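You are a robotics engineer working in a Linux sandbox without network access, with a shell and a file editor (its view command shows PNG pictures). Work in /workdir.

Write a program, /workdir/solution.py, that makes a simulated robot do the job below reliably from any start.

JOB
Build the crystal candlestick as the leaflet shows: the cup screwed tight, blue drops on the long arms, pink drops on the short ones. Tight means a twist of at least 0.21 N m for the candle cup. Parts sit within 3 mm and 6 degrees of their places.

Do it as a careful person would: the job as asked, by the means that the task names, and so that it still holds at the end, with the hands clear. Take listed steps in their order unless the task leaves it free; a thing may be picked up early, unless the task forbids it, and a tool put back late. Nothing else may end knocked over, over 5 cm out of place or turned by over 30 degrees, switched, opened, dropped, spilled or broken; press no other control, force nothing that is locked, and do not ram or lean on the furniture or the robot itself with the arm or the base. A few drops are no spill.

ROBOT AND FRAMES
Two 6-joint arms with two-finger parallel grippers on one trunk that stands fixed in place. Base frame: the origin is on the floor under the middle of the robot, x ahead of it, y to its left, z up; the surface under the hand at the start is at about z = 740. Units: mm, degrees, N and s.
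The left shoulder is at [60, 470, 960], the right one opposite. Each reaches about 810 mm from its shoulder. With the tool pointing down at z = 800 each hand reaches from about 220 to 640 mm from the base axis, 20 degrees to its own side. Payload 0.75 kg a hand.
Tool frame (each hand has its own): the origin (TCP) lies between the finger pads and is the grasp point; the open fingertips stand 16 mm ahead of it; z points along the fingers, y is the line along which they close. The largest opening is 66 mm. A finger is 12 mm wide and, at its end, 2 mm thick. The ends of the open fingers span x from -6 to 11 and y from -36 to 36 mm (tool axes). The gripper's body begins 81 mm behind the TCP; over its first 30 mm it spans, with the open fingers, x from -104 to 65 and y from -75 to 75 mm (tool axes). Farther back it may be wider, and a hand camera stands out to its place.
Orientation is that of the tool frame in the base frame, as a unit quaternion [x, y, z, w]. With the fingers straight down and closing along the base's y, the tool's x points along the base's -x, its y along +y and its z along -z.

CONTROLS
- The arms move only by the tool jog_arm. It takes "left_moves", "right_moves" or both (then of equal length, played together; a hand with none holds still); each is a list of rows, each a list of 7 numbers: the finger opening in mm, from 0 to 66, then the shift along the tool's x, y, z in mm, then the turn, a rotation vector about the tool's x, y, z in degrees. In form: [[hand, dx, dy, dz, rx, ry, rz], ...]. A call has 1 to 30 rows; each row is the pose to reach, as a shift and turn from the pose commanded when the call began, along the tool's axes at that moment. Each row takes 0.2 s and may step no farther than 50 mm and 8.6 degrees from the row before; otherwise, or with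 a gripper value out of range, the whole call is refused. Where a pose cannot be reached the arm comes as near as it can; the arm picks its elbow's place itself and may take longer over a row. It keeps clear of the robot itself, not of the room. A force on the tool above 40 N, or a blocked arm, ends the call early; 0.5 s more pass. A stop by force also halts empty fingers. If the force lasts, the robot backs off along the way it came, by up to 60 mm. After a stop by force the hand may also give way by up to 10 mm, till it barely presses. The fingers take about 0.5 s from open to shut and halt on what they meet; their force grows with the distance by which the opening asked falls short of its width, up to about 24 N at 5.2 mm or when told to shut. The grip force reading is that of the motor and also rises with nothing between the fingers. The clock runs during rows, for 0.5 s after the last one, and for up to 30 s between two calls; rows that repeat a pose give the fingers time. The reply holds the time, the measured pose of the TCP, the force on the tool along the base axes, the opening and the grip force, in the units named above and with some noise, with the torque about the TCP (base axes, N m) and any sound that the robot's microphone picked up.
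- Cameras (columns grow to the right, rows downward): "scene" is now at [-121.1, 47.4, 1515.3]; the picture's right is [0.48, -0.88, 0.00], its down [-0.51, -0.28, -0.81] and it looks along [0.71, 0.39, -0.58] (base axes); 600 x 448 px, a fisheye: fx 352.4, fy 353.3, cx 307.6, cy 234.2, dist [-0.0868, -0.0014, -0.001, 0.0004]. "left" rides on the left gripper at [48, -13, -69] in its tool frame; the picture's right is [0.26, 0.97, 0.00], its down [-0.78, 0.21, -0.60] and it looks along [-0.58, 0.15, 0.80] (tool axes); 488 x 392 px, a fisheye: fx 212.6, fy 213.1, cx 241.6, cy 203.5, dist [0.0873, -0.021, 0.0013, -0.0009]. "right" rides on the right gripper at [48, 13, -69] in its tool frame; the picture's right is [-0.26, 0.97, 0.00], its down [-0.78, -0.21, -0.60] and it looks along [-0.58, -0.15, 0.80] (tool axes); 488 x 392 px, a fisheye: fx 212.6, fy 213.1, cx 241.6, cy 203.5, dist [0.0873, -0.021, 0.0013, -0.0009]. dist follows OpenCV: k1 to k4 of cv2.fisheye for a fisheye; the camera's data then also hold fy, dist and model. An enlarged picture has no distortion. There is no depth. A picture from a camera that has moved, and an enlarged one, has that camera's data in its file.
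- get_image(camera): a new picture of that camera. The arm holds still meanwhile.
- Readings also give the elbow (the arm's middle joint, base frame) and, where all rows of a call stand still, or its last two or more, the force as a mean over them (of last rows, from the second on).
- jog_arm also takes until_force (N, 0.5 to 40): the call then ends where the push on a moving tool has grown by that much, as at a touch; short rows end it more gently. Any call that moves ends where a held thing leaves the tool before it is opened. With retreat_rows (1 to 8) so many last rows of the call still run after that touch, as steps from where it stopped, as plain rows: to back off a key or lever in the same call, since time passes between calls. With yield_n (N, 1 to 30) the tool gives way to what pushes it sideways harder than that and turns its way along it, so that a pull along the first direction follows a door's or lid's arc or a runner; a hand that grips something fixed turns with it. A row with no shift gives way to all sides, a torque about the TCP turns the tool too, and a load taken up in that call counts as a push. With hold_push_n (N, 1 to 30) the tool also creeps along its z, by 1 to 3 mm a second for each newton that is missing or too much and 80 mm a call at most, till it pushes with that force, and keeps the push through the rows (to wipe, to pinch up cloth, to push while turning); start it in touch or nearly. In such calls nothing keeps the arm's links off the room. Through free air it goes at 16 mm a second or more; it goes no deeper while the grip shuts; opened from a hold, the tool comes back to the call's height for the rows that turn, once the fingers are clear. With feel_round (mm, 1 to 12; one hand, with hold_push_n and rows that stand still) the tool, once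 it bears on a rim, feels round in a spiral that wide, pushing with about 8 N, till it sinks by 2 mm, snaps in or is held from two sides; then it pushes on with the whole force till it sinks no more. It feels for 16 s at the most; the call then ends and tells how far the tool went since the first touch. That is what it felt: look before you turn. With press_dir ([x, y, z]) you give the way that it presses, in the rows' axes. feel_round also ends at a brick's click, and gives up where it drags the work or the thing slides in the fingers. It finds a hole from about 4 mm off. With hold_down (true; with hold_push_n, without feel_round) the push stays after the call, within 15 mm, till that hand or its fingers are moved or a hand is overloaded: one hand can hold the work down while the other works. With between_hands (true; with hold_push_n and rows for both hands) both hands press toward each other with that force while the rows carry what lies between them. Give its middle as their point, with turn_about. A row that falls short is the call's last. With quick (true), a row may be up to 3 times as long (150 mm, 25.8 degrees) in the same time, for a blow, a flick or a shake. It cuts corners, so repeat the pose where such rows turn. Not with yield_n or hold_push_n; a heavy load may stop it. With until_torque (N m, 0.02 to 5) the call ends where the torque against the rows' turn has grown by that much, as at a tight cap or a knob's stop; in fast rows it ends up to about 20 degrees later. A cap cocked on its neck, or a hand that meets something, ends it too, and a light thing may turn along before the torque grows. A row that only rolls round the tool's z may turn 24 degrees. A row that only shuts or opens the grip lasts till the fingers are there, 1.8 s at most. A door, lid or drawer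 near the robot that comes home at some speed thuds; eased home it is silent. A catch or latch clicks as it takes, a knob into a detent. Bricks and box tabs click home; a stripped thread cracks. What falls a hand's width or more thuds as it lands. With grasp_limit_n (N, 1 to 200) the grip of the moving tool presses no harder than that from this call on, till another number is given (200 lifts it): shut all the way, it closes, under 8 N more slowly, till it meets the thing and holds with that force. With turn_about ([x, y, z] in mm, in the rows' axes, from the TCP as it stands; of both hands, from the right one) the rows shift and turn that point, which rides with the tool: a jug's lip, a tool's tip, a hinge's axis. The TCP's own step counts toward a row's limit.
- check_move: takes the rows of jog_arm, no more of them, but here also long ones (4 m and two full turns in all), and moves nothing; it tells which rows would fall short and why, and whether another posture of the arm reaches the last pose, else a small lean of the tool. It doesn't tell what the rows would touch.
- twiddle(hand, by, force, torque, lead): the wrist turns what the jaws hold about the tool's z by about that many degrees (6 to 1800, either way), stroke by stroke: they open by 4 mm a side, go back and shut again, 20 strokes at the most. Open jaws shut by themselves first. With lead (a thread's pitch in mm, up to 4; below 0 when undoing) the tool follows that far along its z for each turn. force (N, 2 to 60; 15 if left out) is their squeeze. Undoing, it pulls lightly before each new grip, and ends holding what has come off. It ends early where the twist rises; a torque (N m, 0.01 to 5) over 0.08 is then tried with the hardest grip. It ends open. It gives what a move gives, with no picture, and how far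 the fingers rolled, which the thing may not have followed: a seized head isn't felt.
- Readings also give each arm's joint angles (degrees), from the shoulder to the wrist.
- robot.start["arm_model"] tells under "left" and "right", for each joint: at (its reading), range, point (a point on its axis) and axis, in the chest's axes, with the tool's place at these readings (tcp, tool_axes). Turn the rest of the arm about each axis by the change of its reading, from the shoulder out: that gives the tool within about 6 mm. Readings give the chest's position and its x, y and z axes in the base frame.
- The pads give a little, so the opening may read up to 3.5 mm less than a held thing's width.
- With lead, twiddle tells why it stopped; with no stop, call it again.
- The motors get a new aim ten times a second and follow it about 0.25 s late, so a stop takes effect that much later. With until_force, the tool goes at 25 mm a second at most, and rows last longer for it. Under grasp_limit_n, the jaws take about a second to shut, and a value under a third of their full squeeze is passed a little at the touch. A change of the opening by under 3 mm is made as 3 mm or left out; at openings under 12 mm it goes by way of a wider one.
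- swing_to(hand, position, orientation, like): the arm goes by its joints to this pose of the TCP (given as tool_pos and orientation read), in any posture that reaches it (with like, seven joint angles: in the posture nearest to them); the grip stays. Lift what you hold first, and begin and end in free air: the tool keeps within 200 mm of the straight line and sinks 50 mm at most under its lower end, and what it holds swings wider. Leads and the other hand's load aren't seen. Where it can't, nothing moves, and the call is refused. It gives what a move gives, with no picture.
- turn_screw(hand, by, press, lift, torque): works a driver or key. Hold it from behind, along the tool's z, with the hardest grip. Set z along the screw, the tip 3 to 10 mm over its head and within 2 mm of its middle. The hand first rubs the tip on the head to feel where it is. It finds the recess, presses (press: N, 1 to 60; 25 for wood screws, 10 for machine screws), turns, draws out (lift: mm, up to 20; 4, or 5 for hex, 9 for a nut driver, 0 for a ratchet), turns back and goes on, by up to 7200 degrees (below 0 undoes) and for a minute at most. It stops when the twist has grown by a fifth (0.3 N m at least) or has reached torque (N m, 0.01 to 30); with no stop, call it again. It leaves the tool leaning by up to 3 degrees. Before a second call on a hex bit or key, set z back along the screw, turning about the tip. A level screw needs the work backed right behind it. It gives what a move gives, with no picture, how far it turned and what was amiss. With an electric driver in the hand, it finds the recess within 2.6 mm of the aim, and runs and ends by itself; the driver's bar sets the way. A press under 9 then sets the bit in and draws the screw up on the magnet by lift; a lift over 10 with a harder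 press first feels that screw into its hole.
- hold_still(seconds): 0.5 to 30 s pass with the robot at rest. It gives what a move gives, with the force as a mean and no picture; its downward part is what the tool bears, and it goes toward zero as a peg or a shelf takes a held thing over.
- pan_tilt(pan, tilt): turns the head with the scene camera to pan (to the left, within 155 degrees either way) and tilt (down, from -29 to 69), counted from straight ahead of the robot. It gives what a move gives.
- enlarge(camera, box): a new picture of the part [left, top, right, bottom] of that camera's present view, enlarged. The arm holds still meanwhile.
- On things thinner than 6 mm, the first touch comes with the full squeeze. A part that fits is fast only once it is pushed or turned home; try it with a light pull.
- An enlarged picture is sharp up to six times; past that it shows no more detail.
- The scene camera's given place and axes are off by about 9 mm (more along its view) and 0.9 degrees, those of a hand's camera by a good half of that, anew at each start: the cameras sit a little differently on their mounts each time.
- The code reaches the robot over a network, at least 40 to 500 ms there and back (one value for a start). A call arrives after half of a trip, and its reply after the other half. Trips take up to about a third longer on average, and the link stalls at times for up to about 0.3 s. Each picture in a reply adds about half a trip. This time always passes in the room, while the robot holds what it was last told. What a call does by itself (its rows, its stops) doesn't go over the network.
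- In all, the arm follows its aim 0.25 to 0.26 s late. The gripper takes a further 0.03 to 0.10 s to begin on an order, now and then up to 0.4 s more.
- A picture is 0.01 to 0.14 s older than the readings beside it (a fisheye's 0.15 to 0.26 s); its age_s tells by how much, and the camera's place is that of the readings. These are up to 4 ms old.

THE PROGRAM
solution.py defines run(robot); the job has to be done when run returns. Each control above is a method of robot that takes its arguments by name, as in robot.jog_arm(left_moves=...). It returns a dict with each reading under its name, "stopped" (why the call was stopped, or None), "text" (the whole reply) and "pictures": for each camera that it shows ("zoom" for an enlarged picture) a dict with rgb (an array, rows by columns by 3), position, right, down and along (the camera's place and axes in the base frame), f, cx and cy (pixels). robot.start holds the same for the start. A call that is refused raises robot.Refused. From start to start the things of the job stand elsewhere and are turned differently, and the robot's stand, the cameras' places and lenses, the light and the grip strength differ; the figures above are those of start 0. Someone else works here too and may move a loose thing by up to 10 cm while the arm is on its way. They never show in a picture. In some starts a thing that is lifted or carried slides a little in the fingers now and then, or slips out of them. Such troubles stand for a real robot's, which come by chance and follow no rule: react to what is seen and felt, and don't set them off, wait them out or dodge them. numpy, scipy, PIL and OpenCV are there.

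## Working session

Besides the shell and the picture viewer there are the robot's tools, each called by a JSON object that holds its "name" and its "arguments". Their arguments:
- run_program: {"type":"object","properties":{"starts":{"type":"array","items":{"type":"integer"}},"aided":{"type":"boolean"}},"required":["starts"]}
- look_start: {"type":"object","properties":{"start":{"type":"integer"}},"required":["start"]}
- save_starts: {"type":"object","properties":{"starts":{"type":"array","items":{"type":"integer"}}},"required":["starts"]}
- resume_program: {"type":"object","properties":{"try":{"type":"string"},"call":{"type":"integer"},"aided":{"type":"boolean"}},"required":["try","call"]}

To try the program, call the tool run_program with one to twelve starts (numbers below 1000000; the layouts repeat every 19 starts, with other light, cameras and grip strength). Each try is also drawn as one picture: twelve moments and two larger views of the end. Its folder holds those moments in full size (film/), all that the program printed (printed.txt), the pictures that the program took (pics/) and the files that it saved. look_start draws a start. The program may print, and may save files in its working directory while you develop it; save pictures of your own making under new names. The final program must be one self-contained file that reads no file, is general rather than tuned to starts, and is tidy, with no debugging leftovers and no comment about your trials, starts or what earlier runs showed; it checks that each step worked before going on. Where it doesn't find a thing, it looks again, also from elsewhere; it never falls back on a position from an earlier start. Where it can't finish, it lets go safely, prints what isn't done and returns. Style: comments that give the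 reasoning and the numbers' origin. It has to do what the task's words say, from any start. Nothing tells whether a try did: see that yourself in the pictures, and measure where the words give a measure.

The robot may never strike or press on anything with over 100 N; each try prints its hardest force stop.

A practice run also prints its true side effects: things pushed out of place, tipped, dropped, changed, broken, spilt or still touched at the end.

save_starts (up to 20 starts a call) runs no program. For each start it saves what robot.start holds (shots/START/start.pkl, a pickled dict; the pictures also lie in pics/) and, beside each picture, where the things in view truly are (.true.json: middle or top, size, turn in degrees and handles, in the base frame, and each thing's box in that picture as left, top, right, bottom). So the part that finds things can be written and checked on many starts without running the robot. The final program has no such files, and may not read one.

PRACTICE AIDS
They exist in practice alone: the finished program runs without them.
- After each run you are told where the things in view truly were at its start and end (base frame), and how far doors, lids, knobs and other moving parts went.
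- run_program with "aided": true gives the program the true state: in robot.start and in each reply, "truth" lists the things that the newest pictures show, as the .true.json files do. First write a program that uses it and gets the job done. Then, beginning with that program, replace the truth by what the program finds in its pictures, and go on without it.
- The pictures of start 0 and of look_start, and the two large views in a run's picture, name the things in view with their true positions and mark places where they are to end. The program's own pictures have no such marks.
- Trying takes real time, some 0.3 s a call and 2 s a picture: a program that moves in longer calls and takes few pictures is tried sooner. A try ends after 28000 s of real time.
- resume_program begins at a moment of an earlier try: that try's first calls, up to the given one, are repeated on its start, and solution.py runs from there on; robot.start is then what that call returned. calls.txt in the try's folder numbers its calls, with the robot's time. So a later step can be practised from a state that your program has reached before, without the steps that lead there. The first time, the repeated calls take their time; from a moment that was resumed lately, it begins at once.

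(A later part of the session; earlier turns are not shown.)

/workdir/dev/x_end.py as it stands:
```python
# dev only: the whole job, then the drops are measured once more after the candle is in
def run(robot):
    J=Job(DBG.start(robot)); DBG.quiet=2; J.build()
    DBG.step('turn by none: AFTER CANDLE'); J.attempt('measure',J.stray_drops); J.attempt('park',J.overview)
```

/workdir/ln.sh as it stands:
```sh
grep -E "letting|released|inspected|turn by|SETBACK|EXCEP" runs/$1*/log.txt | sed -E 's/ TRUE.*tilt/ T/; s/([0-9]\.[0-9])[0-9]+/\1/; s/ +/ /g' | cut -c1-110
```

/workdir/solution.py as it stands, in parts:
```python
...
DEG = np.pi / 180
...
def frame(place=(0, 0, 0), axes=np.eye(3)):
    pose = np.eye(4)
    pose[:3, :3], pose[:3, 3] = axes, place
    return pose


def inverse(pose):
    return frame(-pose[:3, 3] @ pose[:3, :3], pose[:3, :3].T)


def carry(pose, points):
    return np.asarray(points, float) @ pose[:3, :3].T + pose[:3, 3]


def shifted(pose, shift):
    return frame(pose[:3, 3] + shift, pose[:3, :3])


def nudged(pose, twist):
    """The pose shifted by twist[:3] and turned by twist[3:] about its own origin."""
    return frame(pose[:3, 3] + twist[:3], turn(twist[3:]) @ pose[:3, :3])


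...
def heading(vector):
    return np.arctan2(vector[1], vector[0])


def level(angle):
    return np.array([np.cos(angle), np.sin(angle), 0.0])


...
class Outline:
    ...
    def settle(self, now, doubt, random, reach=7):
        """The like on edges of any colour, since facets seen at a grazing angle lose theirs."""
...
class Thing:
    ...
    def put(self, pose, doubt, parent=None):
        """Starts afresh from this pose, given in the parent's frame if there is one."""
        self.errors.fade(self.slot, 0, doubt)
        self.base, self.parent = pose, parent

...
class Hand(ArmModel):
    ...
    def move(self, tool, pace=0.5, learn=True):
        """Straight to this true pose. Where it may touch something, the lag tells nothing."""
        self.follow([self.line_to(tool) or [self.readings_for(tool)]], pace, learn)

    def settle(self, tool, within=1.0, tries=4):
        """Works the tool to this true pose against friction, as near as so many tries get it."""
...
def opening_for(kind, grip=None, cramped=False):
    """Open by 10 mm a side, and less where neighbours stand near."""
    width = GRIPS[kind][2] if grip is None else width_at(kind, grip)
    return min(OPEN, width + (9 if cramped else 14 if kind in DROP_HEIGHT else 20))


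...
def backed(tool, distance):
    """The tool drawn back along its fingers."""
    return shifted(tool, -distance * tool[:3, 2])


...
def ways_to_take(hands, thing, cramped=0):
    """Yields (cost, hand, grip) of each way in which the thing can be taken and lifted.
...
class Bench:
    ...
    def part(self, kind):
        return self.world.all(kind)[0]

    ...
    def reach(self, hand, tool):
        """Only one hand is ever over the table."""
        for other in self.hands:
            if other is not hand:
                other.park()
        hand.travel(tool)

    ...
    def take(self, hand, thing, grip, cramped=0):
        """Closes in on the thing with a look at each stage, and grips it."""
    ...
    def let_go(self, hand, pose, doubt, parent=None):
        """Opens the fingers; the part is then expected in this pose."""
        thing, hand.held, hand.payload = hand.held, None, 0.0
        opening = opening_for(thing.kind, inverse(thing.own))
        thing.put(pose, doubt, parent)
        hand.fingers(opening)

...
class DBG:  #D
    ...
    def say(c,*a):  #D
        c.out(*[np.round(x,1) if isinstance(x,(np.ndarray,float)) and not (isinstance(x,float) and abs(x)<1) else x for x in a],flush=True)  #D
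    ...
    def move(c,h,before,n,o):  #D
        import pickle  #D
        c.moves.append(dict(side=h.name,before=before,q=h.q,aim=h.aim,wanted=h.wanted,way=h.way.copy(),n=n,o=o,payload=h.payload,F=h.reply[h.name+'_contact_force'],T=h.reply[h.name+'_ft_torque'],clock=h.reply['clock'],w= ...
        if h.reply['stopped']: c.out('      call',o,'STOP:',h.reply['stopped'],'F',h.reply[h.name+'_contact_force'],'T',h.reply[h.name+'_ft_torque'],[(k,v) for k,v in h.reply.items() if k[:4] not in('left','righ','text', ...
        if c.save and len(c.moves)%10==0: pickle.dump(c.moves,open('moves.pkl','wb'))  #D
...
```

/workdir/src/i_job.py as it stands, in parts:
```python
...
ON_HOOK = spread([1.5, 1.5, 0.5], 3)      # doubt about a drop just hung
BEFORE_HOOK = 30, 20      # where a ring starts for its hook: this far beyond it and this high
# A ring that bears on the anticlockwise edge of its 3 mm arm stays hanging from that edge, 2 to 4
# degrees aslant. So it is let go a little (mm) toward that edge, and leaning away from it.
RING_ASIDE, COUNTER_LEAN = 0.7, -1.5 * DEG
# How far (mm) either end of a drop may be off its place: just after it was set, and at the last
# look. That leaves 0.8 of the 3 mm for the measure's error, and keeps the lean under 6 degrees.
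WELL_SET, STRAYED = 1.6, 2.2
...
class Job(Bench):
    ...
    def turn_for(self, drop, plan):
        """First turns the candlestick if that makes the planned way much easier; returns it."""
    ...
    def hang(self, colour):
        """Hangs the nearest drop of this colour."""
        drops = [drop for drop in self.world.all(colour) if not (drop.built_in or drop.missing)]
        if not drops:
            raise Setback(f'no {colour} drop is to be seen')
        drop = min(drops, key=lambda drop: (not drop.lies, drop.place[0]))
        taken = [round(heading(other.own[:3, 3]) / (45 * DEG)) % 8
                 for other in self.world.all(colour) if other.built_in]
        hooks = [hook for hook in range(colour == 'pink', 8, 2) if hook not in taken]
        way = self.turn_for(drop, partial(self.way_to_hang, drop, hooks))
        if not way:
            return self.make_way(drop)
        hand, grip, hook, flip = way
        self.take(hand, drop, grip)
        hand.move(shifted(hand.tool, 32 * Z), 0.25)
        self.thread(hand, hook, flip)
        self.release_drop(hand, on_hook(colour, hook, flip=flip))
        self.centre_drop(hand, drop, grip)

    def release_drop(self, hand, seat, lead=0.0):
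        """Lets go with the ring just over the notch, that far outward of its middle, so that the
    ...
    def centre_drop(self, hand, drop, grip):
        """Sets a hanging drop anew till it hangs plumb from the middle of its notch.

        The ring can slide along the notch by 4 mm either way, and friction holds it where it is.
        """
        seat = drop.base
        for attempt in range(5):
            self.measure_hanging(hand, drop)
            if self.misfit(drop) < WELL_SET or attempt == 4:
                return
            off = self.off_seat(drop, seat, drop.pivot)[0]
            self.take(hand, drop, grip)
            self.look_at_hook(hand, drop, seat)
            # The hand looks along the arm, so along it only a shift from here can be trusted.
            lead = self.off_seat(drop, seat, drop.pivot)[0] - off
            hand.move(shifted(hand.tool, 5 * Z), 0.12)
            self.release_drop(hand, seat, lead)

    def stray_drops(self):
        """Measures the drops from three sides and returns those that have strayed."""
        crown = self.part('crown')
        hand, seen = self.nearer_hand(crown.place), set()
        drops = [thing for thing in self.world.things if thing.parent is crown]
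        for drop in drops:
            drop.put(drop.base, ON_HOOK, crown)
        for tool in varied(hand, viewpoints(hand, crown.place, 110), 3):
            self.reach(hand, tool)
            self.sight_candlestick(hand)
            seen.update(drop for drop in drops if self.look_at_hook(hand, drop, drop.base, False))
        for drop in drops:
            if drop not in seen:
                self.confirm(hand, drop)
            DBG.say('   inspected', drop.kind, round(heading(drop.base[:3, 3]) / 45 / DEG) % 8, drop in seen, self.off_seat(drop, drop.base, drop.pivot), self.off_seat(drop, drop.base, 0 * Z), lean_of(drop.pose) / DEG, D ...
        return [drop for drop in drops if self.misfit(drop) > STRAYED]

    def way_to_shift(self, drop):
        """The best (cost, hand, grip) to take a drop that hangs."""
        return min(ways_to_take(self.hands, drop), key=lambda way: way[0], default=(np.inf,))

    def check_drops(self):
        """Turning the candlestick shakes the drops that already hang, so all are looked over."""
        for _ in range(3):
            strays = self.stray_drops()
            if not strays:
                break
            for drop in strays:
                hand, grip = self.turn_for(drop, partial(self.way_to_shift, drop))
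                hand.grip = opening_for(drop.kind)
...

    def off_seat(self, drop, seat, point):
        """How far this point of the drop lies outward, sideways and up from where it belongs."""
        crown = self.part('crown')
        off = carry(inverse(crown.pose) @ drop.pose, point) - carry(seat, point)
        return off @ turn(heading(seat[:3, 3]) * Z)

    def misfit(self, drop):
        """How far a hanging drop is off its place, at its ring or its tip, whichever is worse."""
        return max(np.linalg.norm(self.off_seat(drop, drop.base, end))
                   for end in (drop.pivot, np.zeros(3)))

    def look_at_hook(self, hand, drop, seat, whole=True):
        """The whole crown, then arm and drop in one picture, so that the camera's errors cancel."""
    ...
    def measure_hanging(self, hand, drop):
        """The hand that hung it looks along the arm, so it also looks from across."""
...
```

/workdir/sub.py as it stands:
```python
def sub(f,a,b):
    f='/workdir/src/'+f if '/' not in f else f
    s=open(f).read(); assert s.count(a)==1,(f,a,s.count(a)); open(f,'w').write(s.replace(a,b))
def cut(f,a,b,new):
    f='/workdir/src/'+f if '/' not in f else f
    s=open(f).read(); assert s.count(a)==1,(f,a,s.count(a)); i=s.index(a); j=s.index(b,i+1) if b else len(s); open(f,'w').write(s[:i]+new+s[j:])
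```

```bash
cd /workdir && python3 - <<'E'
from sub import sub,cut
f='i_job.py'
cut(f,"# A ring that bears on the anticlockwise","# How far (mm) either end",'''# A ring is not quite round, so it tends to hang from one edge of its 3 mm arm, with the tip swung
# out to that side by 2 to 4 mm. It settles on both edges if it is let go with its centre shifted
# to that side by a quarter of the arm's width, and with its tip leaning the other way.
RING_ASIDE, COUNTER_LEAN = 0.7, -1.5 * DEG
''')
cut(f,"        self.centre_drop(hand, drop, grip)\n\n    def release_drop","    def stray_drops",'''        self.measure_hanging(hand, drop)

    def release_drop(self, hand, seat, lead=0.0, side=0):
        """Lets go with the ring just over the notch, so that the drop neither falls nor swings:
        that far outward of the middle, and set against a swing to that side (1 or -1)."""
        crown, drop = self.part('crown'), hand.held
        ring, outward = frame(carry(seat, drop.pivot)), level(heading(seat[:3, 3]))
        shift = lead * outward + side * RING_ASIDE * np.cross(Z, outward) + 0.7 * Z
        goal = nudged(ring, np.r_[shift, side * COUNTER_LEAN * outward]) @ inverse(ring) @ seat
        tool = crown.pose @ goal @ inverse(drop.own)
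        hand.move(tool, 0.1, learn=False)
        hand.settle(tool, 0.7, 12)
        DBG.say('   letting go', self.off_seat(drop, seat, drop.pivot), self.off_seat(drop, seat, 0 * Z), side)  #D
        self.let_go(hand, seat, ON_HOOK, crown)
        hand.move(backed(hand.tool, 45), 0.3)

    def way_to_shift(self, drop):
        """The best (cost, hand, grip) to take a drop that hangs."""
        return min(ways_to_take(self.hands, drop), key=lambda way: way[0], default=(np.inf,))

    def centre_drop(self, drop):
        """Sets a hanging drop anew till it hangs plumb from the middle of its notch.

        The ring can slide along the notch by 4 mm either way, and friction holds it where it is.
        """
        hand, grip = self.turn_for(drop, partial(self.way_to_shift, drop))
        hand.grip, seat, side = opening_for(drop.kind), drop.base, 0
        self.reach(hand, backed(drop.pose @ grip, 45))
        drop.put(seat, ON_HOOK, drop.parent)
        self.measure_hanging(hand, drop)
        for _ in range(5):
            if self.misfit(drop) < WELL_SET:
                return
            off, swing = self.off_seat(drop, seat, drop.pivot)[0], self.off_seat(drop, seat, TIP)[1]
            if not side or abs(swing) > 2:
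                side = np.sign(swing)
            self.take(hand, drop, grip)
            self.look_at_hook(hand, drop, seat)
            # The hand looks along the arm, so along it only a shift from here can be trusted.
            lead = self.off_seat(drop, seat, drop.pivot)[0] - off
            hand.move(shifted(hand.tool, 5 * Z), 0.12)
            self.release_drop(hand, seat, lead, side)
            self.measure_hanging(hand, drop)

''')
cut(f,"        return [drop for drop in drops if self.misfit(drop) > STRAYED]","    def off_seat",'''        return [drop for drop in drops if self.misfit(drop) > STRAYED]

    def check_drops(self):
        """Turning the candlestick shakes the drops, so they are only set right once all hang."""
        for _ in range(3):
            strays = self.stray_drops()
            if not strays:
                break
            for drop in strays:
                self.centre_drop(drop)
        self.drops_checked = True

''')
sub(f,'''        return max(np.linalg.norm(self.off_seat(drop, drop.base, end))
                   for end in (drop.pivot, np.zeros(3)))''','''        return max(np.linalg.norm(self.off_seat(drop, drop.base, end)) for end in (drop.pivot, TIP))''')
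sub(f,"BEFORE_HOOK = 30, 20 ","TIP = np.zeros(3)         # a drop's lower end, in its own frame\nBEFORE_HOOK = 30, 20 ")
E
python3 build.py dev/x_end.py && python3 -m py_compile solution.py && sed -n 1,26p src/i_job.py && sed -n '/    def hang(/,/    def steps/p' src/i_job.py | grep -v '#D' | awk 'length>100'; sed -i 's/^grep -E/grep -E/' ln.sh
```

```text
# ---------------------------------------------------------------- the leaflet's steps

# Heights over the table of a part's underside: where it first meets the candlestick, and where
# it comes to sit. The cup stops on its thread's first turn, 4 mm over the crown's hub.
CUP_SEAT = CROWN_SEAT + HUB_HEIGHT
MEETS = {'round bead': STEM_TOP, 'long bead': STEM_TOP, 'crown': STEM_TOP, 'cup': STEM_TOP,
         'candle': CUP_SEAT + 31}
SEAT = {'round bead': COLLAR_TOP, 'long bead': COLLAR_TOP + 42, 'crown': CROWN_SEAT,
        'cup': CUP_SEAT + 4, 'candle': CUP_SEAT + 14}
STEM_END = lathe([(8, 110), (8, STEM_TOP)], 4)
PITCH = 1.0
ON_HOOK = spread([1.5, 1.5, 0.5], 3)      # doubt about a drop just hung
TIP = np.zeros(3)         # a drop's lower end, in its own frame
BEFORE_HOOK = 30, 20      # where a ring starts for its hook: this far beyond it and this high
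# A ring is not quite round, so it tends to hang from one edge of its 3 mm arm, with the tip swung
# out to that side by 2 to 4 mm. It settles on both edges if it is let go with its centre shifted
# to that side by a quarter of the arm's width, and with its tip leaning the other way.
RING_ASIDE, COUNTER_LEAN = 0.7, -1.5 * DEG
# How far (mm) either end of a drop may be off its place: just after it was set, and at the last
# look. That leaves 0.8 of the 3 mm for the measure's error, and keeps the lean under 6 degrees.
WELL_SET, STRAYED = 1.6, 2.2
# N m: a little over the 0.21 asked for, and so much over it that one reading leaves no doubt.
TIGHT, AMPLY_TIGHT = 0.22, 0.27


def on_hook(colour, hook, beyond=-8.0, height=-4.5, flip=0.0):
```

```bash
cd /workdir && ls && ls src dev | head -80 && cat src/i_job.py
```

```text
__pycache__
build.py
dev
lg.sh
ln.sh
mont.py
pics
rep.py
resume.py
runs
sab.py
shots
solution.py
src
start0
sub.py
top.sh
dev:
base0.py
chk.py
drift.py
dropfit.py
ends.py
final_039.py
final_044.py
final_047.py
final_049.py
fing.py
geo.py
kin.py
lib.py
moved.py
over.py
plot.py
replay.py
see0.py
slides.py
src_032
src_033
src_035
src_040a
src_043
src_047
src_049
surv.py
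t1.py
t10.py
t11.py
t12.py
t13.py
t14.py
t2.py
t3.py
t4.py
t5.py
t6.py
t7.py
t8.py
t9.py
x_blind.py
x_cap.py
x_cup.py
x_drop.py
x_drop2.py
x_drop3.py
x_end.py
x_foot.py
x_lean.py
x_lean2.py
x_lean3.py
x_sample.py
x_servo.py
x_survey.py
x_topple.py

src:
a_head.py
b_shapes.py
c_see.py
d_world.py
e_survey.py
f_hand.py
g_plan.py
h_bench.py
i_job.py
z_dbg.py
# ---------------------------------------------------------------- the leaflet's steps

# Heights over the table of a part's underside: where it first meets the candlestick, and where
# it comes to sit. The cup stops on its thread's first turn, 4 mm over the crown's hub.
CUP_SEAT = CROWN_SEAT + HUB_HEIGHT
MEETS = {'round bead': STEM_TOP, 'long bead': STEM_TOP, 'crown': STEM_TOP, 'cup': STEM_TOP,
         'candle': CUP_SEAT + 31}
SEAT = {'round bead': COLLAR_TOP, 'long bead': COLLAR_TOP + 42, 'crown': CROWN_SEAT,
        'cup': CUP_SEAT + 4, 'candle': CUP_SEAT + 14}
STEM_END = lathe([(8, 110), (8, STEM_TOP)], 4)
PITCH = 1.0
ON_HOOK = spread([1.5, 1.5, 0.5], 3)      # doubt about a drop just hung
TIP = np.zeros(3)         # a drop's lower end, in its own frame
BEFORE_HOOK = 30, 20      # where a ring starts for its hook: this far beyond it and this high
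# A ring is not quite round, so it tends to hang from one edge of its 3 mm arm, with the tip swung
# out to that side by 2 to 4 mm. It settles on both edges if it is let go with its centre shifted
# to that side by a quarter of the arm's width, and with its tip leaning the other way.
RING_ASIDE, COUNTER_LEAN = 0.7, -1.5 * DEG
# How far (mm) either end of a drop may be off its place: just after it was set, and at the last
# look. That leaves 0.8 of the 3 mm for the measure's error, and keeps the lean under 6 degrees.
WELL_SET, STRAYED = 1.6, 2.2
# N m: a little over the 0.21 asked for, and so much over it that one reading leaves no doubt.
TIGHT, AMPLY_TIGHT = 0.22, 0.27


def on_hook(colour, hook, beyond=-8.0, height=-4.5, flip=0.0):
    """A drop's pose in the crown's frame, its ring's centre that far beyond the arm's end and that
    high. Left out, they give the middle of the notch, where the ring rests on the arm."""
    outward = hook * 45 * DEG
    return upright((ARM_LENGTH[colour] + beyond) * level(outward)
                   + (height + RING_RADIUS - DROP_HEIGHT[colour]) * Z, outward + flip)


def hanging_cost(hand, colour, crown, hook, flip, grip, points, least=CLEARANCE):
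    """The cost of bringing a drop to this hook with this grip, and of leaving it there."""
    seated = crown.pose @ on_hook(colour, hook, flip=flip)
    before = crown.pose @ on_hook(colour, hook, *BEFORE_HOOK, flip)
    if PLATFORM.distance(before[:3, 3]) < 25:
        return np.inf
    return pose_cost(hand, [seated @ grip, before @ grip, backed(seated @ grip, 45)], points,
                     opening_for(colour), least)


class Job(Bench):
    """The leaflet's steps. What is done is read from the world, so a step can be taken anew."""

    def __init__(self, robot):
        super().__init__(robot)
        self.tightened, self.drops_checked = 0.0, False

    def place_foot(self):
        """Stands the foot where both hands can work at it, with room all round."""
        foot = self.part('foot')
        if foot.missing:
            raise Setback('the foot is nowhere to be seen')
        self.site, in_way = building_site(self.world, self.table)
        for thing in in_way:
            self.set_aside(thing)
        if level_distance(self.site, foot.place) > 5:
            goals = turned(self.site)
            hand = self.fetch(foot, goals, 15)
            if not hand:
                raise Setback('the foot is out of reach')
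            self.set_down(hand, goals)

    def foot_placed(self):
        return self.site is not None and (self.part('long bead').built_in or
                                          level_distance(self.part('foot').place, self.site) < 25)

    def sight_candlestick(self, hand, just_turned=False):
        """Finds it by the crown once that is on."""
        foot, crown = self.part('foot'), self.part('crown')
        foot.loosen(LEFT_ALONE)
        if not crown.built_in:
            return self.sight(hand, foot)
        picture = hand.picture_of(crown, margin=5 + 20 * just_turned)
        # Even with long and short arms mixed up, over half of the crown's outline fits.
        if not just_turned and self.world.fit(picture, crown, 0.8):
            return
        poses = [upright(foot.place, foot.yaw + angle * DEG) for angle in range(-45, 45, 10)]
        _, pose = self.world.best_fit(picture, crown, poses, LET_GO + LEFT_ALONE, 0.6, foot)
        if pose is None:
            raise Setback('the candlestick is not where it was')
        # Quarter turns leave the crown alike; the drops that hang on it tell them apart.
        drops = [thing for thing in self.world.things if thing.parent is crown]
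        merits = {}
        for yaw in heading(pose[:, 0]) + np.arange(4) * 90 * DEG:
            expected = np.cos(yaw - heading(poses[4][:, 0]))
            foot.put(upright(on_table(pose)[:3, 3], yaw), LET_GO)
            merits[yaw] = 0.2 * expected + sum(self.world.colour_share(picture, d) for d in drops)
        DBG.say('   quarters', np.array(list(merits.values())), 'off by', wrapped(max(merits, key=merits.get) - heading(poses[4][:, 0])) / DEG - 5)  #D
        foot.put(upright(foot.place, max(merits, key=merits.get)), LET_GO)
        self.world.fit(picture, crown)

    def mount(self, kind):
        """Puts a bead, the crown, the cup or the candle onto the candlestick from above."""
        thing, foot = self.part(kind), self.part('foot')
        top, seat = MEETS[kind], SEAT[kind]
        # The stem's end would reach the gripper's body before the round bead is quite down.
        lowest = seat + 16 * (kind == 'round bead')
        goals = turned(foot.place + lowest * Z, 90 if kind == 'crown' else 15, foot.yaw)
        hand = self.fetch(thing, goals, top + 30 - lowest)
        if not hand:
            return self.make_way(thing)
        DBG.step('bring', thing.kind)  #D
        yaw = heading(self.choose_goal(hand, goals, top + 30 - lowest)[:, 0]) - foot.yaw
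        hand.seat = upright(seat * Z, yaw), foot
        for attempt in range(5):
            # After two misses the aim itself is in doubt, so it is then tried round about.
            shift = 1.6 * (attempt > 1) * level(attempt * 120 * DEG)
            self.aim_at_stem(hand, yaw, top, lowest, shift)
            if self.lower(hand, top, lowest):
                break
            hand.move(shifted(hand.tool, (top + 15 + TABLE - thing.place[2]) * Z), 0.3, learn=False)
        else:
            raise Setback(f'the {kind} does not go into its place')
        self.let_go(hand, upright(seat * Z, thing.yaw - foot.yaw),
                    spread(0.3, [0.3, 0.3, 1.5]), foot)
        hand.move(shifted(hand.tool, (top + 35 - lowest) * Z))
        self.sight_candlestick(hand)
        self.confirm(hand, thing)

    def aim_at_stem(self, hand, yaw, top, lowest, shift):
        """Looks at the stem past the part, from two heights, and ends 6 mm over it."""
        thing, foot, crown = hand.held, self.part('foot'), self.part('crown')

        def tool(height, shift=0.0):
            return upright(foot.place + height * Z + shift, foot.yaw + yaw) @ inverse(thing.own)

        aside = -level(heading(tool(top)[:, 0]))
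        aside *= next((share for share in (1, 0.7, 0.4)
                       if np.isfinite(strain(hand, tool(top + 30, 30 * share * aside), 3))), 0)
        self.reach(hand, tool(top + 30, 30 * aside))
        self.check_hold(hand)
        self.sight_candlestick(hand)
        self.choose_goal(hand, [tool(lowest) @ thing.own], top + 12 - lowest)
        hand.move(tool(top + 12, 20 * aside))
        hand.look(*((crown,) if crown.built_in else (foot, STEM_END)))
        hand.look(thing)
        hand.move(tool(top + 6, shift), 0.3)
        hand.look(crown if crown.built_in else foot)
        hand.settle(tool(top + 6, shift), 0.7)
        DBG.mark(self, 'over ' + thing.kind)  #D

    def lower(self, hand, top, lowest):
        """Straight down in stages; False if the part stays up."""
        thing = hand.held
        start = shifted(hand.tool_at(hand.wanted), (TABLE - thing.place[2]) * Z)
        for height in sorted({max(lowest, top - 7), max(lowest, top - 20), lowest}, reverse=True):
            hand.move(shifted(start, height * Z), 0.12 if height > top - 25 else 0.3, learn=False)
            last = height == lowest and thing.kind != 'round bead'
            if last or thing.place[2] > TABLE + height + 3:
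                hand.press(3, 4)
            DBG.say('   down to', height, 'is at', thing.place - self.part('foot').place, hand.reply[hand.name + '_contact_force'], DBG.rel(self, thing))  #D
            if thing.place[2] > TABLE + height + (1.8 if thing.kind == 'cup' else 4):
                return False
        return True

    def grip_cup(self, roll):
        """Grips the cup from straight above, with the wrist wound to this angle."""
        cup = self.part('cup')

        def tool(hand, rise, roll):
            q = hand.joints_to(upright(cup.place + rise * Z) @ grip_pose('cup', 0, 0))
            return hand.tool_at(np.r_[q[:5], MIRROR[hand.name] * roll])

        hand = self.nearer_hand(cup.place)
        if np.linalg.norm(hand.tool[:3, 3] - cup.place) > 45:
            hand.grip = opening_for('cup')
            self.reach(hand, tool(hand, 55, 0))
            self.sight_candlestick(hand)
            hand.move(tool(hand, 0, 0))
        hand.roll(roll - MIRROR[hand.name] * hand.wanted[5], 22 * DEG)
        self.sight_candlestick(hand)
        hand.move(tool(hand, 0, roll), 0.3)
        hand.settle(tool(hand, 0, roll), 0.8)
        hand.fingers(0)
        if not hand.grips(GRIPS['cup'][2]):
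            raise Setback(f'the fingers shut to {hand.opening:.0f} mm on the cup')
        return hand

    def leave_cup(self, hand):
        hand.fingers(opening_for('cup'))
        hand.move(backed(hand.tool, 55), learn=False)

    def screw_cup(self):
        """Runs the cup down in long strokes, then tightens it in small steps.

        By its own weight the foot holds only some 0.13 N m, so the hand bears down on it as it
        turns: with 3 to 6 N, since from about 9 N the fingers slide down the cup.
        """
        cup = self.part('cup')
        for _ in range(9):
            hand = self.grip_cup(-150 * DEG)
            hand.press(2)
            seated = hand.roll(300 * DEG, 6 * DEG, until_torque=0.1)['stopped']
            DBG.say('   stroke', hand.q[5] / DEG, DBG.rel(self, cup))  #D
            cup.base = upright(max(CUP_SEAT, cup.base[2, 3] - PITCH * 300 / 360) * Z)
            if seated:
                break
            hand.fingers(opening_for('cup'))
        self.leave_cup(hand)
        cup.base = upright(CUP_SEAT * Z)
        DBG.mark(self, 'seated')  #D
        for attempt in range(8):
            hand = self.grip_cup((20 * attempt - 90) * DEG)
            hand.press(3.5 + 0.4 * attempt)
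            most = 0.0
            for _ in range(16):
                hand.roll(2 * DEG, DEG)
                twist = hand.twist()
                most = max(most, twist)
                if most >= AMPLY_TIGHT or (most > 0.1 and twist < most - 0.08):
                    break
            DBG.say('   tightened', most, DBG.rel(self, cup))  #D
            self.leave_cup(hand)
            self.tightened = max(self.tightened, most)
            if most >= AMPLY_TIGHT:
                return
        if self.tightened < TIGHT:
            raise Setback('the cup does not get tight')

    def turn_candlestick(self, angle):
        """By the cup and clockwise, which can only tighten it. With most of the weight taken up,
        the foot turns more easily than the cup does between the fingers."""
        DBG.step('turn by', angle / DEG)  #D
        foot, hand = self.part('foot'), self.grip_cup(-angle / 2)
        before = hand.q[5]
        hand.press(-4)
        DBG.say('   lifted', DBG.rel(self, foot))  #D
        hand.roll(angle + 2 * DEG, 3 * DEG)
        DBG.say('   turned', DBG.rel(self, foot), hand.twist())  #D
        foot.put(upright(foot.place, foot.yaw - abs(hand.q[5] - before)), LET_GO)
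        hand.press(1)
        self.leave_cup(hand)
        self.sight_candlestick(hand, just_turned=True)

    def way_to_hang(self, drop, hooks):
        """The best (cost, hand, grip, hook, flip) to bring this drop to one of the hooks."""
        crown, points, best = self.part('crown'), self.world.obstacles([drop]), (np.inf,)
        for cost, hand, grip in ways_to_take(self.hands, drop):
            for hook, flip in itertools.product(hooks, (0, np.pi)):
                total = cost + hanging_cost(hand, drop.kind, crown, hook, flip, grip, points)
                if total < best[0]:
                    best = total, hand, grip, hook, flip
        return best

    def turn_for(self, drop, plan):
        """First turns the candlestick if that makes the planned way much easier; returns it."""
        foot = self.part('foot')
        if plan()[0] > 3:
            stood, costs = foot.base, {}
            for angle in np.arange(0, 290, 15) * DEG:
                foot.base = nudged(stood, np.r_[0, 0, 0, -angle * Z])
                costs[angle] = plan()[0] + angle / 2 + (angle > 0)
            foot.base = stood
            if min(costs, key=costs.get):
                self.turn_candlestick(min(costs, key=costs.get))
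        cost, *way = plan()
        if np.isinf(cost) and not drop.lies:
            raise Setback(f'the hook of the {drop.name} is out of reach')
        DBG.mark(self, 'drop cost %.1f' % cost)  #D
        return way

    def hang(self, colour):
        """Hangs the nearest drop of this colour."""
        drops = [drop for drop in self.world.all(colour) if not (drop.built_in or drop.missing)]
        if not drops:
            raise Setback(f'no {colour} drop is to be seen')
        drop = min(drops, key=lambda drop: (not drop.lies, drop.place[0]))
        taken = [round(heading(other.own[:3, 3]) / (45 * DEG)) % 8
                 for other in self.world.all(colour) if other.built_in]
        hooks = [hook for hook in range(colour == 'pink', 8, 2) if hook not in taken]
        way = self.turn_for(drop, partial(self.way_to_hang, drop, hooks))
        if not way:
            return self.make_way(drop)
        hand, grip, hook, flip = way
        self.take(hand, drop, grip)
        hand.move(shifted(hand.tool, 32 * Z), 0.25)
        self.thread(hand, hook, flip)
        self.release_drop(hand, on_hook(colour, hook, flip=flip))
        self.measure_hanging(hand, drop)

    def release_drop(self, hand, seat, lead=0.0, side=0):
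        """Lets go with the ring just over the notch, so that the drop neither falls nor swings:
        that far outward of the middle, and set against a swing to that side (1 or -1)."""
        crown, drop = self.part('crown'), hand.held
        ring, outward = frame(carry(seat, drop.pivot)), level(heading(seat[:3, 3]))
        shift = lead * outward + side * RING_ASIDE * np.cross(Z, outward) + 0.7 * Z
        goal = nudged(ring, np.r_[shift, side * COUNTER_LEAN * outward]) @ inverse(ring) @ seat
        tool = crown.pose @ goal @ inverse(drop.own)
        hand.move(tool, 0.1, learn=False)
        hand.settle(tool, 0.7, 12)
        DBG.say('   letting go', self.off_seat(drop, seat, drop.pivot), self.off_seat(drop, seat, 0 * Z), side)  #D
        self.let_go(hand, seat, ON_HOOK, crown)
        hand.move(backed(hand.tool, 45), 0.3)

    def way_to_shift(self, drop):
        """The best (cost, hand, grip) to take a drop that hangs."""
        return min(ways_to_take(self.hands, drop), key=lambda way: way[0], default=(np.inf,))

    def centre_drop(self, drop):
        """Sets a hanging drop anew till it hangs plumb from the middle of its notch.

        The ring can slide along the notch by 4 mm either way, and friction holds it where it is.
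        """
        hand, grip = self.turn_for(drop, partial(self.way_to_shift, drop))
        hand.grip, seat, side = opening_for(drop.kind), drop.base, 0
        self.reach(hand, backed(drop.pose @ grip, 45))
        drop.put(seat, ON_HOOK, drop.parent)
        self.measure_hanging(hand, drop)
        for _ in range(5):
            if self.misfit(drop) < WELL_SET:
                return
            off, swing = self.off_seat(drop, seat, drop.pivot)[0], self.off_seat(drop, seat, TIP)[1]
            if not side or abs(swing) > 2:
                side = np.sign(swing)
            self.take(hand, drop, grip)
            self.look_at_hook(hand, drop, seat)
            # The hand looks along the arm, so along it only a shift from here can be trusted.
            lead = self.off_seat(drop, seat, drop.pivot)[0] - off
            hand.move(shifted(hand.tool, 5 * Z), 0.12)
            self.release_drop(hand, seat, lead, side)
            self.measure_hanging(hand, drop)

    def stray_drops(self):
        """Measures the drops from three sides and returns those that have strayed."""
        crown = self.part('crown')
        hand, seen = self.nearer_hand(crown.place), set()
        drops = [thing for thing in self.world.things if thing.parent is crown]
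        for drop in drops:
            drop.put(drop.base, ON_HOOK, crown)
        for tool in varied(hand, viewpoints(hand, crown.place, 110), 3):
            self.reach(hand, tool)
            self.sight_candlestick(hand)
            seen.update(drop for drop in drops if self.look_at_hook(hand, drop, drop.base, False))
        for drop in drops:
            if drop not in seen:
                self.confirm(hand, drop)
            DBG.say('   inspected', drop.kind, round(heading(drop.base[:3, 3]) / 45 / DEG) % 8, drop in seen, self.off_seat(drop, drop.base, drop.pivot), self.off_seat(drop, drop.base, 0 * Z), lean_of(drop.pose) / DEG, DBG.rel(self, drop))  #D
        return [drop for drop in drops if self.misfit(drop) > STRAYED]

    def check_drops(self):
        """Turning the candlestick shakes the drops, so they are only set right once all hang."""
        for _ in range(3):
            strays = self.stray_drops()
            if not strays:
                break
            for drop in strays:
                self.centre_drop(drop)
        self.drops_checked = True

    def off_seat(self, drop, seat, point):
        """How far this point of the drop lies outward, sideways and up from where it belongs."""
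        crown = self.part('crown')
        off = carry(inverse(crown.pose) @ drop.pose, point) - carry(seat, point)
        return off @ turn(heading(seat[:3, 3]) * Z)

    def misfit(self, drop):
        """How far a hanging drop is off its place, at its ring or its tip, whichever is worse."""
        return max(np.linalg.norm(self.off_seat(drop, drop.base, end)) for end in (drop.pivot, TIP))

    def look_at_hook(self, hand, drop, seat, whole=True):
        """The whole crown, then arm and drop in one picture, so that the camera's errors cancel."""
        crown = self.part('crown')
        if whole:
            self.part('foot').loosen(LEFT_ALONE / 4)
            hand.look(crown)
        around = carry(inverse(drop.pose) @ crown.pose @ seat,
                       lathe([(20, DROP_HEIGHT[drop.kind])], 4))
        picture = hand.picture_of(drop, np.vstack([HULLS[drop.kind].corners, around]))
        return self.world.fit(picture, crown) and self.world.fit(picture, drop)

    def thread(self, hand, hook, flip):
        """Brings the ring over the arm's end post, and ends with it 8.5 mm over its seat."""
        crown, drop = self.part('crown'), hand.held
        seat = on_hook(drop.kind, hook, flip=flip)

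        def tool(beyond, height):
            return crown.pose @ on_hook(drop.kind, hook, beyond, height, flip) @ inverse(drop.own)

        for _ in range(3):
            self.reach(hand, tool(*BEFORE_HOOK))
            hand.seat = seat, crown
            self.check_hold(hand)
            self.sight_candlestick(hand)
            if np.isinf(hanging_cost(hand, drop.kind, crown, hook, flip, inverse(drop.own),
                                     self.world.obstacles(), BAREST)):
                raise Setback(f'the {drop.name} has to be taken anew')
            if np.linalg.norm(between(hand.tool, tool(*BEFORE_HOOK)) / spread(10, 6)) > 1:
                continue
            # The ring clears the arm's end post, 8 mm high, with its centre 4 mm up.
            hand.move(tool(10, 4), 0.3)
            self.look_at_hook(hand, drop, seat)
            hand.settle(tool(10, 4), 1.0)
            DBG.say('   before', DBG.rel(self, drop))  #D
            outside = hand.tool
            hand.move(tool(-8, 4), 0.12)
            drop.loosen(IN_FINGERS)
            seen = self.look_at_hook(hand, drop, seat)
            # The ring's hole is 15 mm wide, which leaves the arm 5 mm of play to each side.
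            if seen and all(abs(self.off_seat(drop, seat, drop.pivot) - 8.5 * Z) < [4.5, 4.5, 5]):
                return
            DBG.say('   NOT THREADED', self.off_seat(drop, seat, drop.pivot), DBG.rel(self, drop))  #D
            hand.move(outside, 0.12)
            hand.move(tool(*BEFORE_HOOK), 0.3)
        raise Setback(f'the {drop.name} does not go onto its hook')

    def measure_hanging(self, hand, drop):
        """The hand that hung it looks along the arm, so it also looks from across."""
        ring = carry(drop.pose, drop.pivot)
        outward = level(heading(ring - self.part('foot').place))

        def along_arm(tool):
            ray = carry(tool, hand.mount[:3, 3]) - ring
            return abs(ray @ outward) / np.linalg.norm(ray)

        seen = self.look_at_hook(hand, drop, drop.base)
        for tool in sorted(viewpoints(hand, ring, 85), key=along_arm)[:1]:
            self.reach(hand, tool)
            seen = self.look_at_hook(hand, drop, drop.base) or seen
        if not seen:
            self.confirm(hand, drop)
        DBG.say('   released', drop.kind, round(heading(drop.base[:3, 3]) / 45 / DEG) % 8, self.off_seat(drop, drop.base, drop.pivot), self.off_seat(drop, drop.base, 0 * Z), lean_of(drop.pose) / DEG, DBG.rel(self, drop))  #D

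    def steps(self):
        """For each step: its name, whether it is done, and how it is done."""
        yield 'find the parts', self.table is not None, self.find_all
        yield 'stand the foot within reach', self.foot_placed(), self.place_foot
        for kind in ('round bead', 'long bead', 'crown', 'cup'):
            yield f'put on the {kind}', self.part(kind).built_in, partial(self.mount, kind)
        yield 'screw the cup tight', self.tightened >= TIGHT, self.screw_cup
        for colour, number in itertools.product(DROP_HEIGHT, range(1, 5)):
            hung = sum(drop.built_in for drop in self.world.all(colour))
            yield f'hang {colour} drop {number}', hung >= number, partial(self.hang, colour)
        yield 'look the drops over', self.drops_checked, self.check_drops
        yield 'put in the candle', self.part('candle').built_in, partial(self.mount, 'candle')
        yield 'take the hands away', all(hand.parked for hand in self.hands), self.overview

    def open_steps(self):
        return [(name, step) for name, done, step in self.steps() if not done]

    @staticmethod
    def attempt(name, action):
        try:
            action()
        except Exception as why:      # whatever it is, the hands still have to be cleared
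            DBG.error(why)  #D
            print(f'Could not {name}: {why}.')
            DBG.step('SETBACK', name, why)  #D
            return False
        return True

    def build(self):
        """Always takes the first step that is not done, and each seven times at the most."""
        tries = Counter()
        while self.open_steps():
            name, step = self.open_steps()[0]
            tries[name] += 1
            if tries[name] > 7:
                break
            DBG.mark(self, name)  #D
            if not (self.attempt(name, step)
                    or any(self.attempt('clear the hands', partial(self.recover, anyhow))
                           for anyhow in (False, False, False, True, True))):
                break
        DBG.final(self)  #D
        if self.open_steps():
            print('Not done:', ', '.join(name for name, _ in self.open_steps()))
        else:
            print(f'The candlestick is built; the cup took {self.tightened:.2f} N m.')


def run(robot):
    robot = DBG.start(robot)  #D
    Job(robot).build()
```

{"name": "run_program", "arguments": {"starts": [61,64,68,60,65], "aided": true}}

```text
start 61: the program ran to its end; ended at 1637 s after 1067 calls; force stops 0; side effects: none; picture: runs/055_start61/film.png
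truly, at the start (base frame, mm): candlestick foot middle [350.0, 0.0, 817.0], turned 79.0 degrees; round stem bead middle [298.0, 157.0, 761.0], turned -14.0 degrees; long stem bead middle [390.0, 118.0, 768.0], turned 117.0 degrees; hook crown middle [526.0, 115.0, 748.0], turned -96.0 degrees; candle middle [560.0, -15.0, 775.0], turned 91.0 degrees; long prism drop middle [460.0, -112.0, 789.0], turned 1.0 degrees; long prism drop middle [506.0, -111.0, 789.0], turned 1.0 degrees; long prism drop middle [552.0, -110.0, 789.0], turned 1.0 degrees; long prism drop middle [598.0, -110.0, 789.0], turned 1.0 degrees; short prism drop middle [427.0, -213.0, 778.0], turned -13.0 degrees; short prism drop middle [472.0, -223.0, 778.0], turned -13.0 degrees; short prism drop middle [516.0, -234.0, 778.0], turned -13.0 degrees; short prism drop middle [561.0, -245.0, 778.0], turned -13.0 degrees; candle cup middle [482.0, -14.0, 755.0], turned 64.0 degrees; drop holder middle [494.0, -229.0, 753.0], turned -103.0 degrees; drop holder middle [529.0, -111.0, 753.0], turned -89.0 degrees
truly, at the end (base frame, mm): candlestick foot middle [304.0, 33.0, 817.0], turned 114.0 degrees; round stem bead middle [304.0, 32.0, 793.0], turned 80.0 degrees; long stem bead middle [304.0, 33.0, 842.0], turned 137.0 degrees; hook crown middle [304.0, 33.0, 878.0], turned -67.0 degrees; candle middle [304.0, 32.0, 934.0], turned 107.0 degrees; long prism drop middle [334.0, -36.0, 834.0], turned 114.0 degrees; long prism drop middle [373.0, 63.0, 834.0], turned -157.0 degrees; long prism drop middle [273.0, 102.0, 834.0], turned -67.0 degrees; long prism drop middle [235.0, 2.0, 834.0], turned 23.0 degrees; short prism drop middle [254.0, 52.0, 845.0], turned -22.0 degrees; short prism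 drop middle [324.0, 83.0, 845.0], turned -112.0 degrees; short prism drop middle [285.0, -18.0, 845.0], turned 69.0 degrees; short prism drop middle [354.0, 13.0, 845.0], turned 158.0 degrees; candle cup middle [304.0, 33.0, 901.0], turned 118.0 degrees; drop holder middle [492.0, -230.0, 753.0], turned -103.0 degrees
The candlestick is built; the cup took 0.28 N m.

start 64: the program ran to its end; ended at 1626 s after 887 calls; force stops 0; side effects: none; picture: runs/055_start64/film.png
truly, at the start (base frame, mm): candlestick foot middle [554.0, 59.0, 817.0], turned -110.0 degrees; round stem bead middle [302.0, 259.0, 761.0], turned -116.0 degrees; long stem bead middle [326.0, -194.0, 768.0], turned -122.0 degrees; hook crown middle [459.0, 283.0, 748.0], turned 98.0 degrees; candle middle [331.0, 121.0, 775.0], turned -80.0 degrees; long prism drop middle [313.0, 3.0, 789.0], turned -26.0 degrees; long prism drop middle [354.0, -17.0, 789.0], turned -26.0 degrees; long prism drop middle [395.0, -37.0, 789.0], turned -26.0 degrees; long prism drop middle [436.0, -58.0, 789.0], turned -26.0 degrees; short prism drop middle [424.0, -229.0, 778.0], turned 11.0 degrees; short prism drop middle [470.0, -221.0, 778.0], turned 11.0 degrees; short prism drop middle [515.0, -212.0, 778.0], turned 11.0 degrees; short prism drop middle [560.0, -203.0, 778.0], turned 11.0 degrees; candle cup middle [406.0, 84.0, 755.0], turned -9.0 degrees; drop holder middle [374.0, -27.0, 753.0], turned -116.0 degrees; drop holder middle [492.0, -216.0, 753.0], turned -79.0 degrees
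truly, at the end (base frame, mm): candlestick foot middle [349.0, 154.0, 817.0], turned -58.0 degrees; round stem bead middle [349.0, 154.0, 793.0], turned 46.0 degrees; long stem bead middle [349.0, 155.0, 842.0], turned -113.0 degrees; hook crown middle [350.0, 155.0, 878.0], turned 122.0 degrees; candle middle [349.0, 155.0, 934.0], turned -88.0 degrees; long prism drop middle [309.0, 219.0, 834.0], turned -59.0 degrees; long prism drop middle [285.0, 114.0, 834.0], turned 32.0 degrees; long prism drop middle [389.0, 90.0, 834.0], turned -58.0 degrees; long prism drop middle [414.0, 195.0, 834.0], turned -148.0 degrees; short prism drop middle [402.0, 141.0, 845.0], turned -14.0 degrees; short prism drop middle [362.0, 208.0, 845.0], turned -103.0 degrees; short prism drop middle [297.0, 167.0, 845.0], turned -13.0 degrees; short prism drop middle [337.0, 102.0, 845.0], turned 77.0 degrees; candle cup middle [349.0, 154.0, 901.0], turned -33.0 degrees; drop holder middle [492.0, -216.0, 753.0], turned -79.0 degrees
The candlestick is built; the cup took 0.29 N m.

start 68: the program ran to its end; ended at 1503 s after 992 calls; force stops 0; side effects: none; picture: runs/055_start68/film.png
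truly, at the start (base frame, mm): candlestick foot middle [403.0, 22.0, 817.0], turned 13.0 degrees; round stem bead middle [467.0, 177.0, 761.0], turned -71.0 degrees; long stem bead middle [277.0, -224.0, 768.0], turned -116.0 degrees; hook crown middle [379.0, 375.0, 748.0], turned -102.0 degrees; candle middle [403.0, 118.0, 775.0], turned -114.0 degrees; long prism drop middle [380.0, -136.0, 789.0], turned 10.0 degrees; long prism drop middle [426.0, -127.0, 789.0], turned 10.0 degrees; long prism drop middle [471.0, -119.0, 789.0], turned 10.0 degrees; long prism drop middle [516.0, -111.0, 789.0], turned 10.0 degrees; short prism drop middle [377.0, -235.0, 778.0], turned 12.0 degrees; short prism drop middle [422.0, -226.0, 778.0], turned 12.0 degrees; short prism drop middle [467.0, -217.0, 778.0], turned 12.0 degrees; short prism drop middle [512.0, -208.0, 778.0], turned 12.0 degrees; candle cup middle [564.0, 83.0, 755.0], turned 28.0 degrees; drop holder middle [448.0, -123.0, 753.0], turned -80.0 degrees; drop holder middle [445.0, -221.0, 753.0], turned -78.0 degrees
truly, at the end (base frame, mm): candlestick foot middle [334.0, 63.0, 817.0], turned -122.0 degrees; round stem bead middle [334.0, 63.0, 793.0], turned -105.0 degrees; long stem bead middle [333.0, 63.0, 842.0], turned 49.0 degrees; hook crown middle [334.0, 63.0, 878.0], turned 58.0 degrees; candle middle [334.0, 63.0, 934.0], turned 163.0 degrees; long prism drop middle [270.0, 103.0, 834.0], turned -32.0 degrees; long prism drop middle [293.0, -2.0, 834.0], turned 58.0 degrees; long prism drop middle [398.0, 23.0, 834.0], turned 148.0 degrees; long prism drop middle [374.0, 128.0, 834.0], turned -122.0 degrees; short prism drop middle [387.0, 75.0, 845.0], turned -167.0 degrees; short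 prism drop middle [322.0, 116.0, 845.0], turned -76.0 degrees; short prism drop middle [282.0, 51.0, 845.0], turned 13.0 degrees; short prism drop middle [346.0, 11.0, 845.0], turned 103.0 degrees; candle cup middle [334.0, 63.0, 901.0], turned -130.0 degrees; drop holder middle [443.0, -222.0, 753.0], turned -79.0 degrees
The candlestick is built; the cup took 0.27 N m.

start 60: the program ran to its end; ended at 1419 s after 836 calls; force stops 0; side effects: none; picture: runs/055_start60/film.png
truly, at the start (base frame, mm): candlestick foot middle [469.0, 9.0, 817.0], turned -93.0 degrees; round stem bead middle [582.0, -11.0, 761.0], turned -121.0 degrees; long stem bead middle [499.0, -339.0, 768.0], turned 83.0 degrees; hook crown middle [464.0, 249.0, 748.0], turned 167.0 degrees; candle middle [346.0, -32.0, 775.0], turned 165.0 degrees; long prism drop middle [314.0, -106.0, 789.0], turned -10.0 degrees; long prism drop middle [359.0, -114.0, 789.0], turned -10.0 degrees; long prism drop middle [404.0, -123.0, 789.0], turned -10.0 degrees; long prism drop middle [450.0, -131.0, 789.0], turned -10.0 degrees; short prism drop middle [427.0, -209.0, 778.0], turned -8.0 degrees; short prism drop middle [473.0, -216.0, 778.0], turned -8.0 degrees; short prism drop middle [518.0, -222.0, 778.0], turned -8.0 degrees; short prism drop middle [564.0, -229.0, 778.0], turned -8.0 degrees; candle cup middle [599.0, -99.0, 755.0], turned -108.0 degrees; drop holder middle [382.0, -118.0, 753.0], turned -100.0 degrees; drop holder middle [496.0, -219.0, 753.0], turned -98.0 degrees
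truly, at the end (base frame, mm): candlestick foot middle [314.0, 122.0, 817.0], turned -144.0 degrees; round stem bead middle [314.0, 122.0, 793.0], turned -162.0 degrees; long stem bead middle [313.0, 122.0, 842.0], turned -3.0 degrees; hook crown middle [313.0, 122.0, 878.0], turned 35.0 degrees; candle middle [314.0, 122.0, 934.0], turned -158.0 degrees; long prism drop middle [269.0, 183.0, 834.0], turned -55.0 degrees; long prism drop middle [252.0, 77.0, 834.0], turned 35.0 degrees; long prism drop middle [357.0, 60.0, 834.0], turned 125.0 degrees; long prism drop middle [375.0, 166.0, 834.0], turned -144.0 degrees; short prism drop middle [367.0, 113.0, 845.0], turned 171.0 degrees; short prism drop middle [322.0, 176.0, 845.0], turned -100.0 degrees; short prism drop middle [260.0, 131.0, 845.0], turned -10.0 degrees; short prism drop middle [305.0, 68.0, 845.0], turned 80.0 degrees; candle cup middle [314.0, 122.0, 901.0], turned -172.0 degrees; drop holder middle [494.0, -219.0, 753.0], turned -98.0 degrees
The candlestick is built; the cup took 0.28 N m.

start 65: the program ran to its end; ended at 1318 s after 970 calls; force stops 0; side effects: none; picture: runs/055_start65/film.png
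truly, at the start (base frame, mm): candlestick foot middle [399.0, 54.0, 817.0], turned 1.0 degrees; round stem bead middle [397.0, 224.0, 761.0], turned -103.0 degrees; long stem bead middle [527.0, 25.0, 768.0], turned -26.0 degrees; hook crown middle [562.0, 246.0, 748.0], turned 82.0 degrees; candle middle [611.0, 93.0, 775.0], turned 73.0 degrees; long prism drop middle [503.0, -92.0, 789.0], turned -2.0 degrees; long prism drop middle [549.0, -93.0, 789.0], turned -2.0 degrees; long prism drop middle [595.0, -95.0, 789.0], turned -2.0 degrees; long prism drop middle [641.0, -97.0, 789.0], turned -2.0 degrees; short prism drop middle [309.0, -233.0, 778.0], turned -17.0 degrees; short prism drop middle [353.0, -246.0, 778.0], turned -17.0 degrees; short prism drop middle [397.0, -260.0, 778.0], turned -17.0 degrees; short prism drop middle [441.0, -273.0, 778.0], turned -17.0 degrees; candle cup middle [324.0, -145.0, 755.0], turned 102.0 degrees; drop holder middle [375.0, -253.0, 753.0], turned -107.0 degrees; drop holder middle [572.0, -94.0, 753.0], turned -92.0 degrees
truly, at the end (base frame, mm): candlestick foot middle [328.0, 67.0, 817.0], turned -56.0 degrees; round stem bead middle [329.0, 68.0, 793.0], turned -173.0 degrees; long stem bead middle [329.0, 67.0, 842.0], turned -89.0 degrees; hook crown middle [328.0, 67.0, 878.0], turned 33.0 degrees; candle middle [329.0, 67.0, 934.0], turned 49.0 degrees; long prism drop middle [266.0, 25.0, 834.0], turned 33.0 degrees; long prism drop middle [371.0, 4.0, 834.0], turned 123.0 degrees; long prism drop middle [391.0, 110.0, 834.0], turned -147.0 degrees; long prism drop middle [286.0, 131.0, 834.0], turned -57.0 degrees; short prism drop middle [339.0, 120.0, 845.0], turned -101.0 degrees; short prism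 drop middle [381.0, 56.0, 845.0], turned -12.0 degrees; short prism drop middle [276.0, 78.0, 845.0], turned -12.0 degrees; short prism drop middle [319.0, 14.0, 845.0], turned 78.0 degrees; candle cup middle [328.0, 67.0, 901.0], turned 111.0 degrees; drop holder middle [375.0, -252.0, 753.0], turned -107.0 degrees
The candlestick is built; the cup took 0.31 N m.
```

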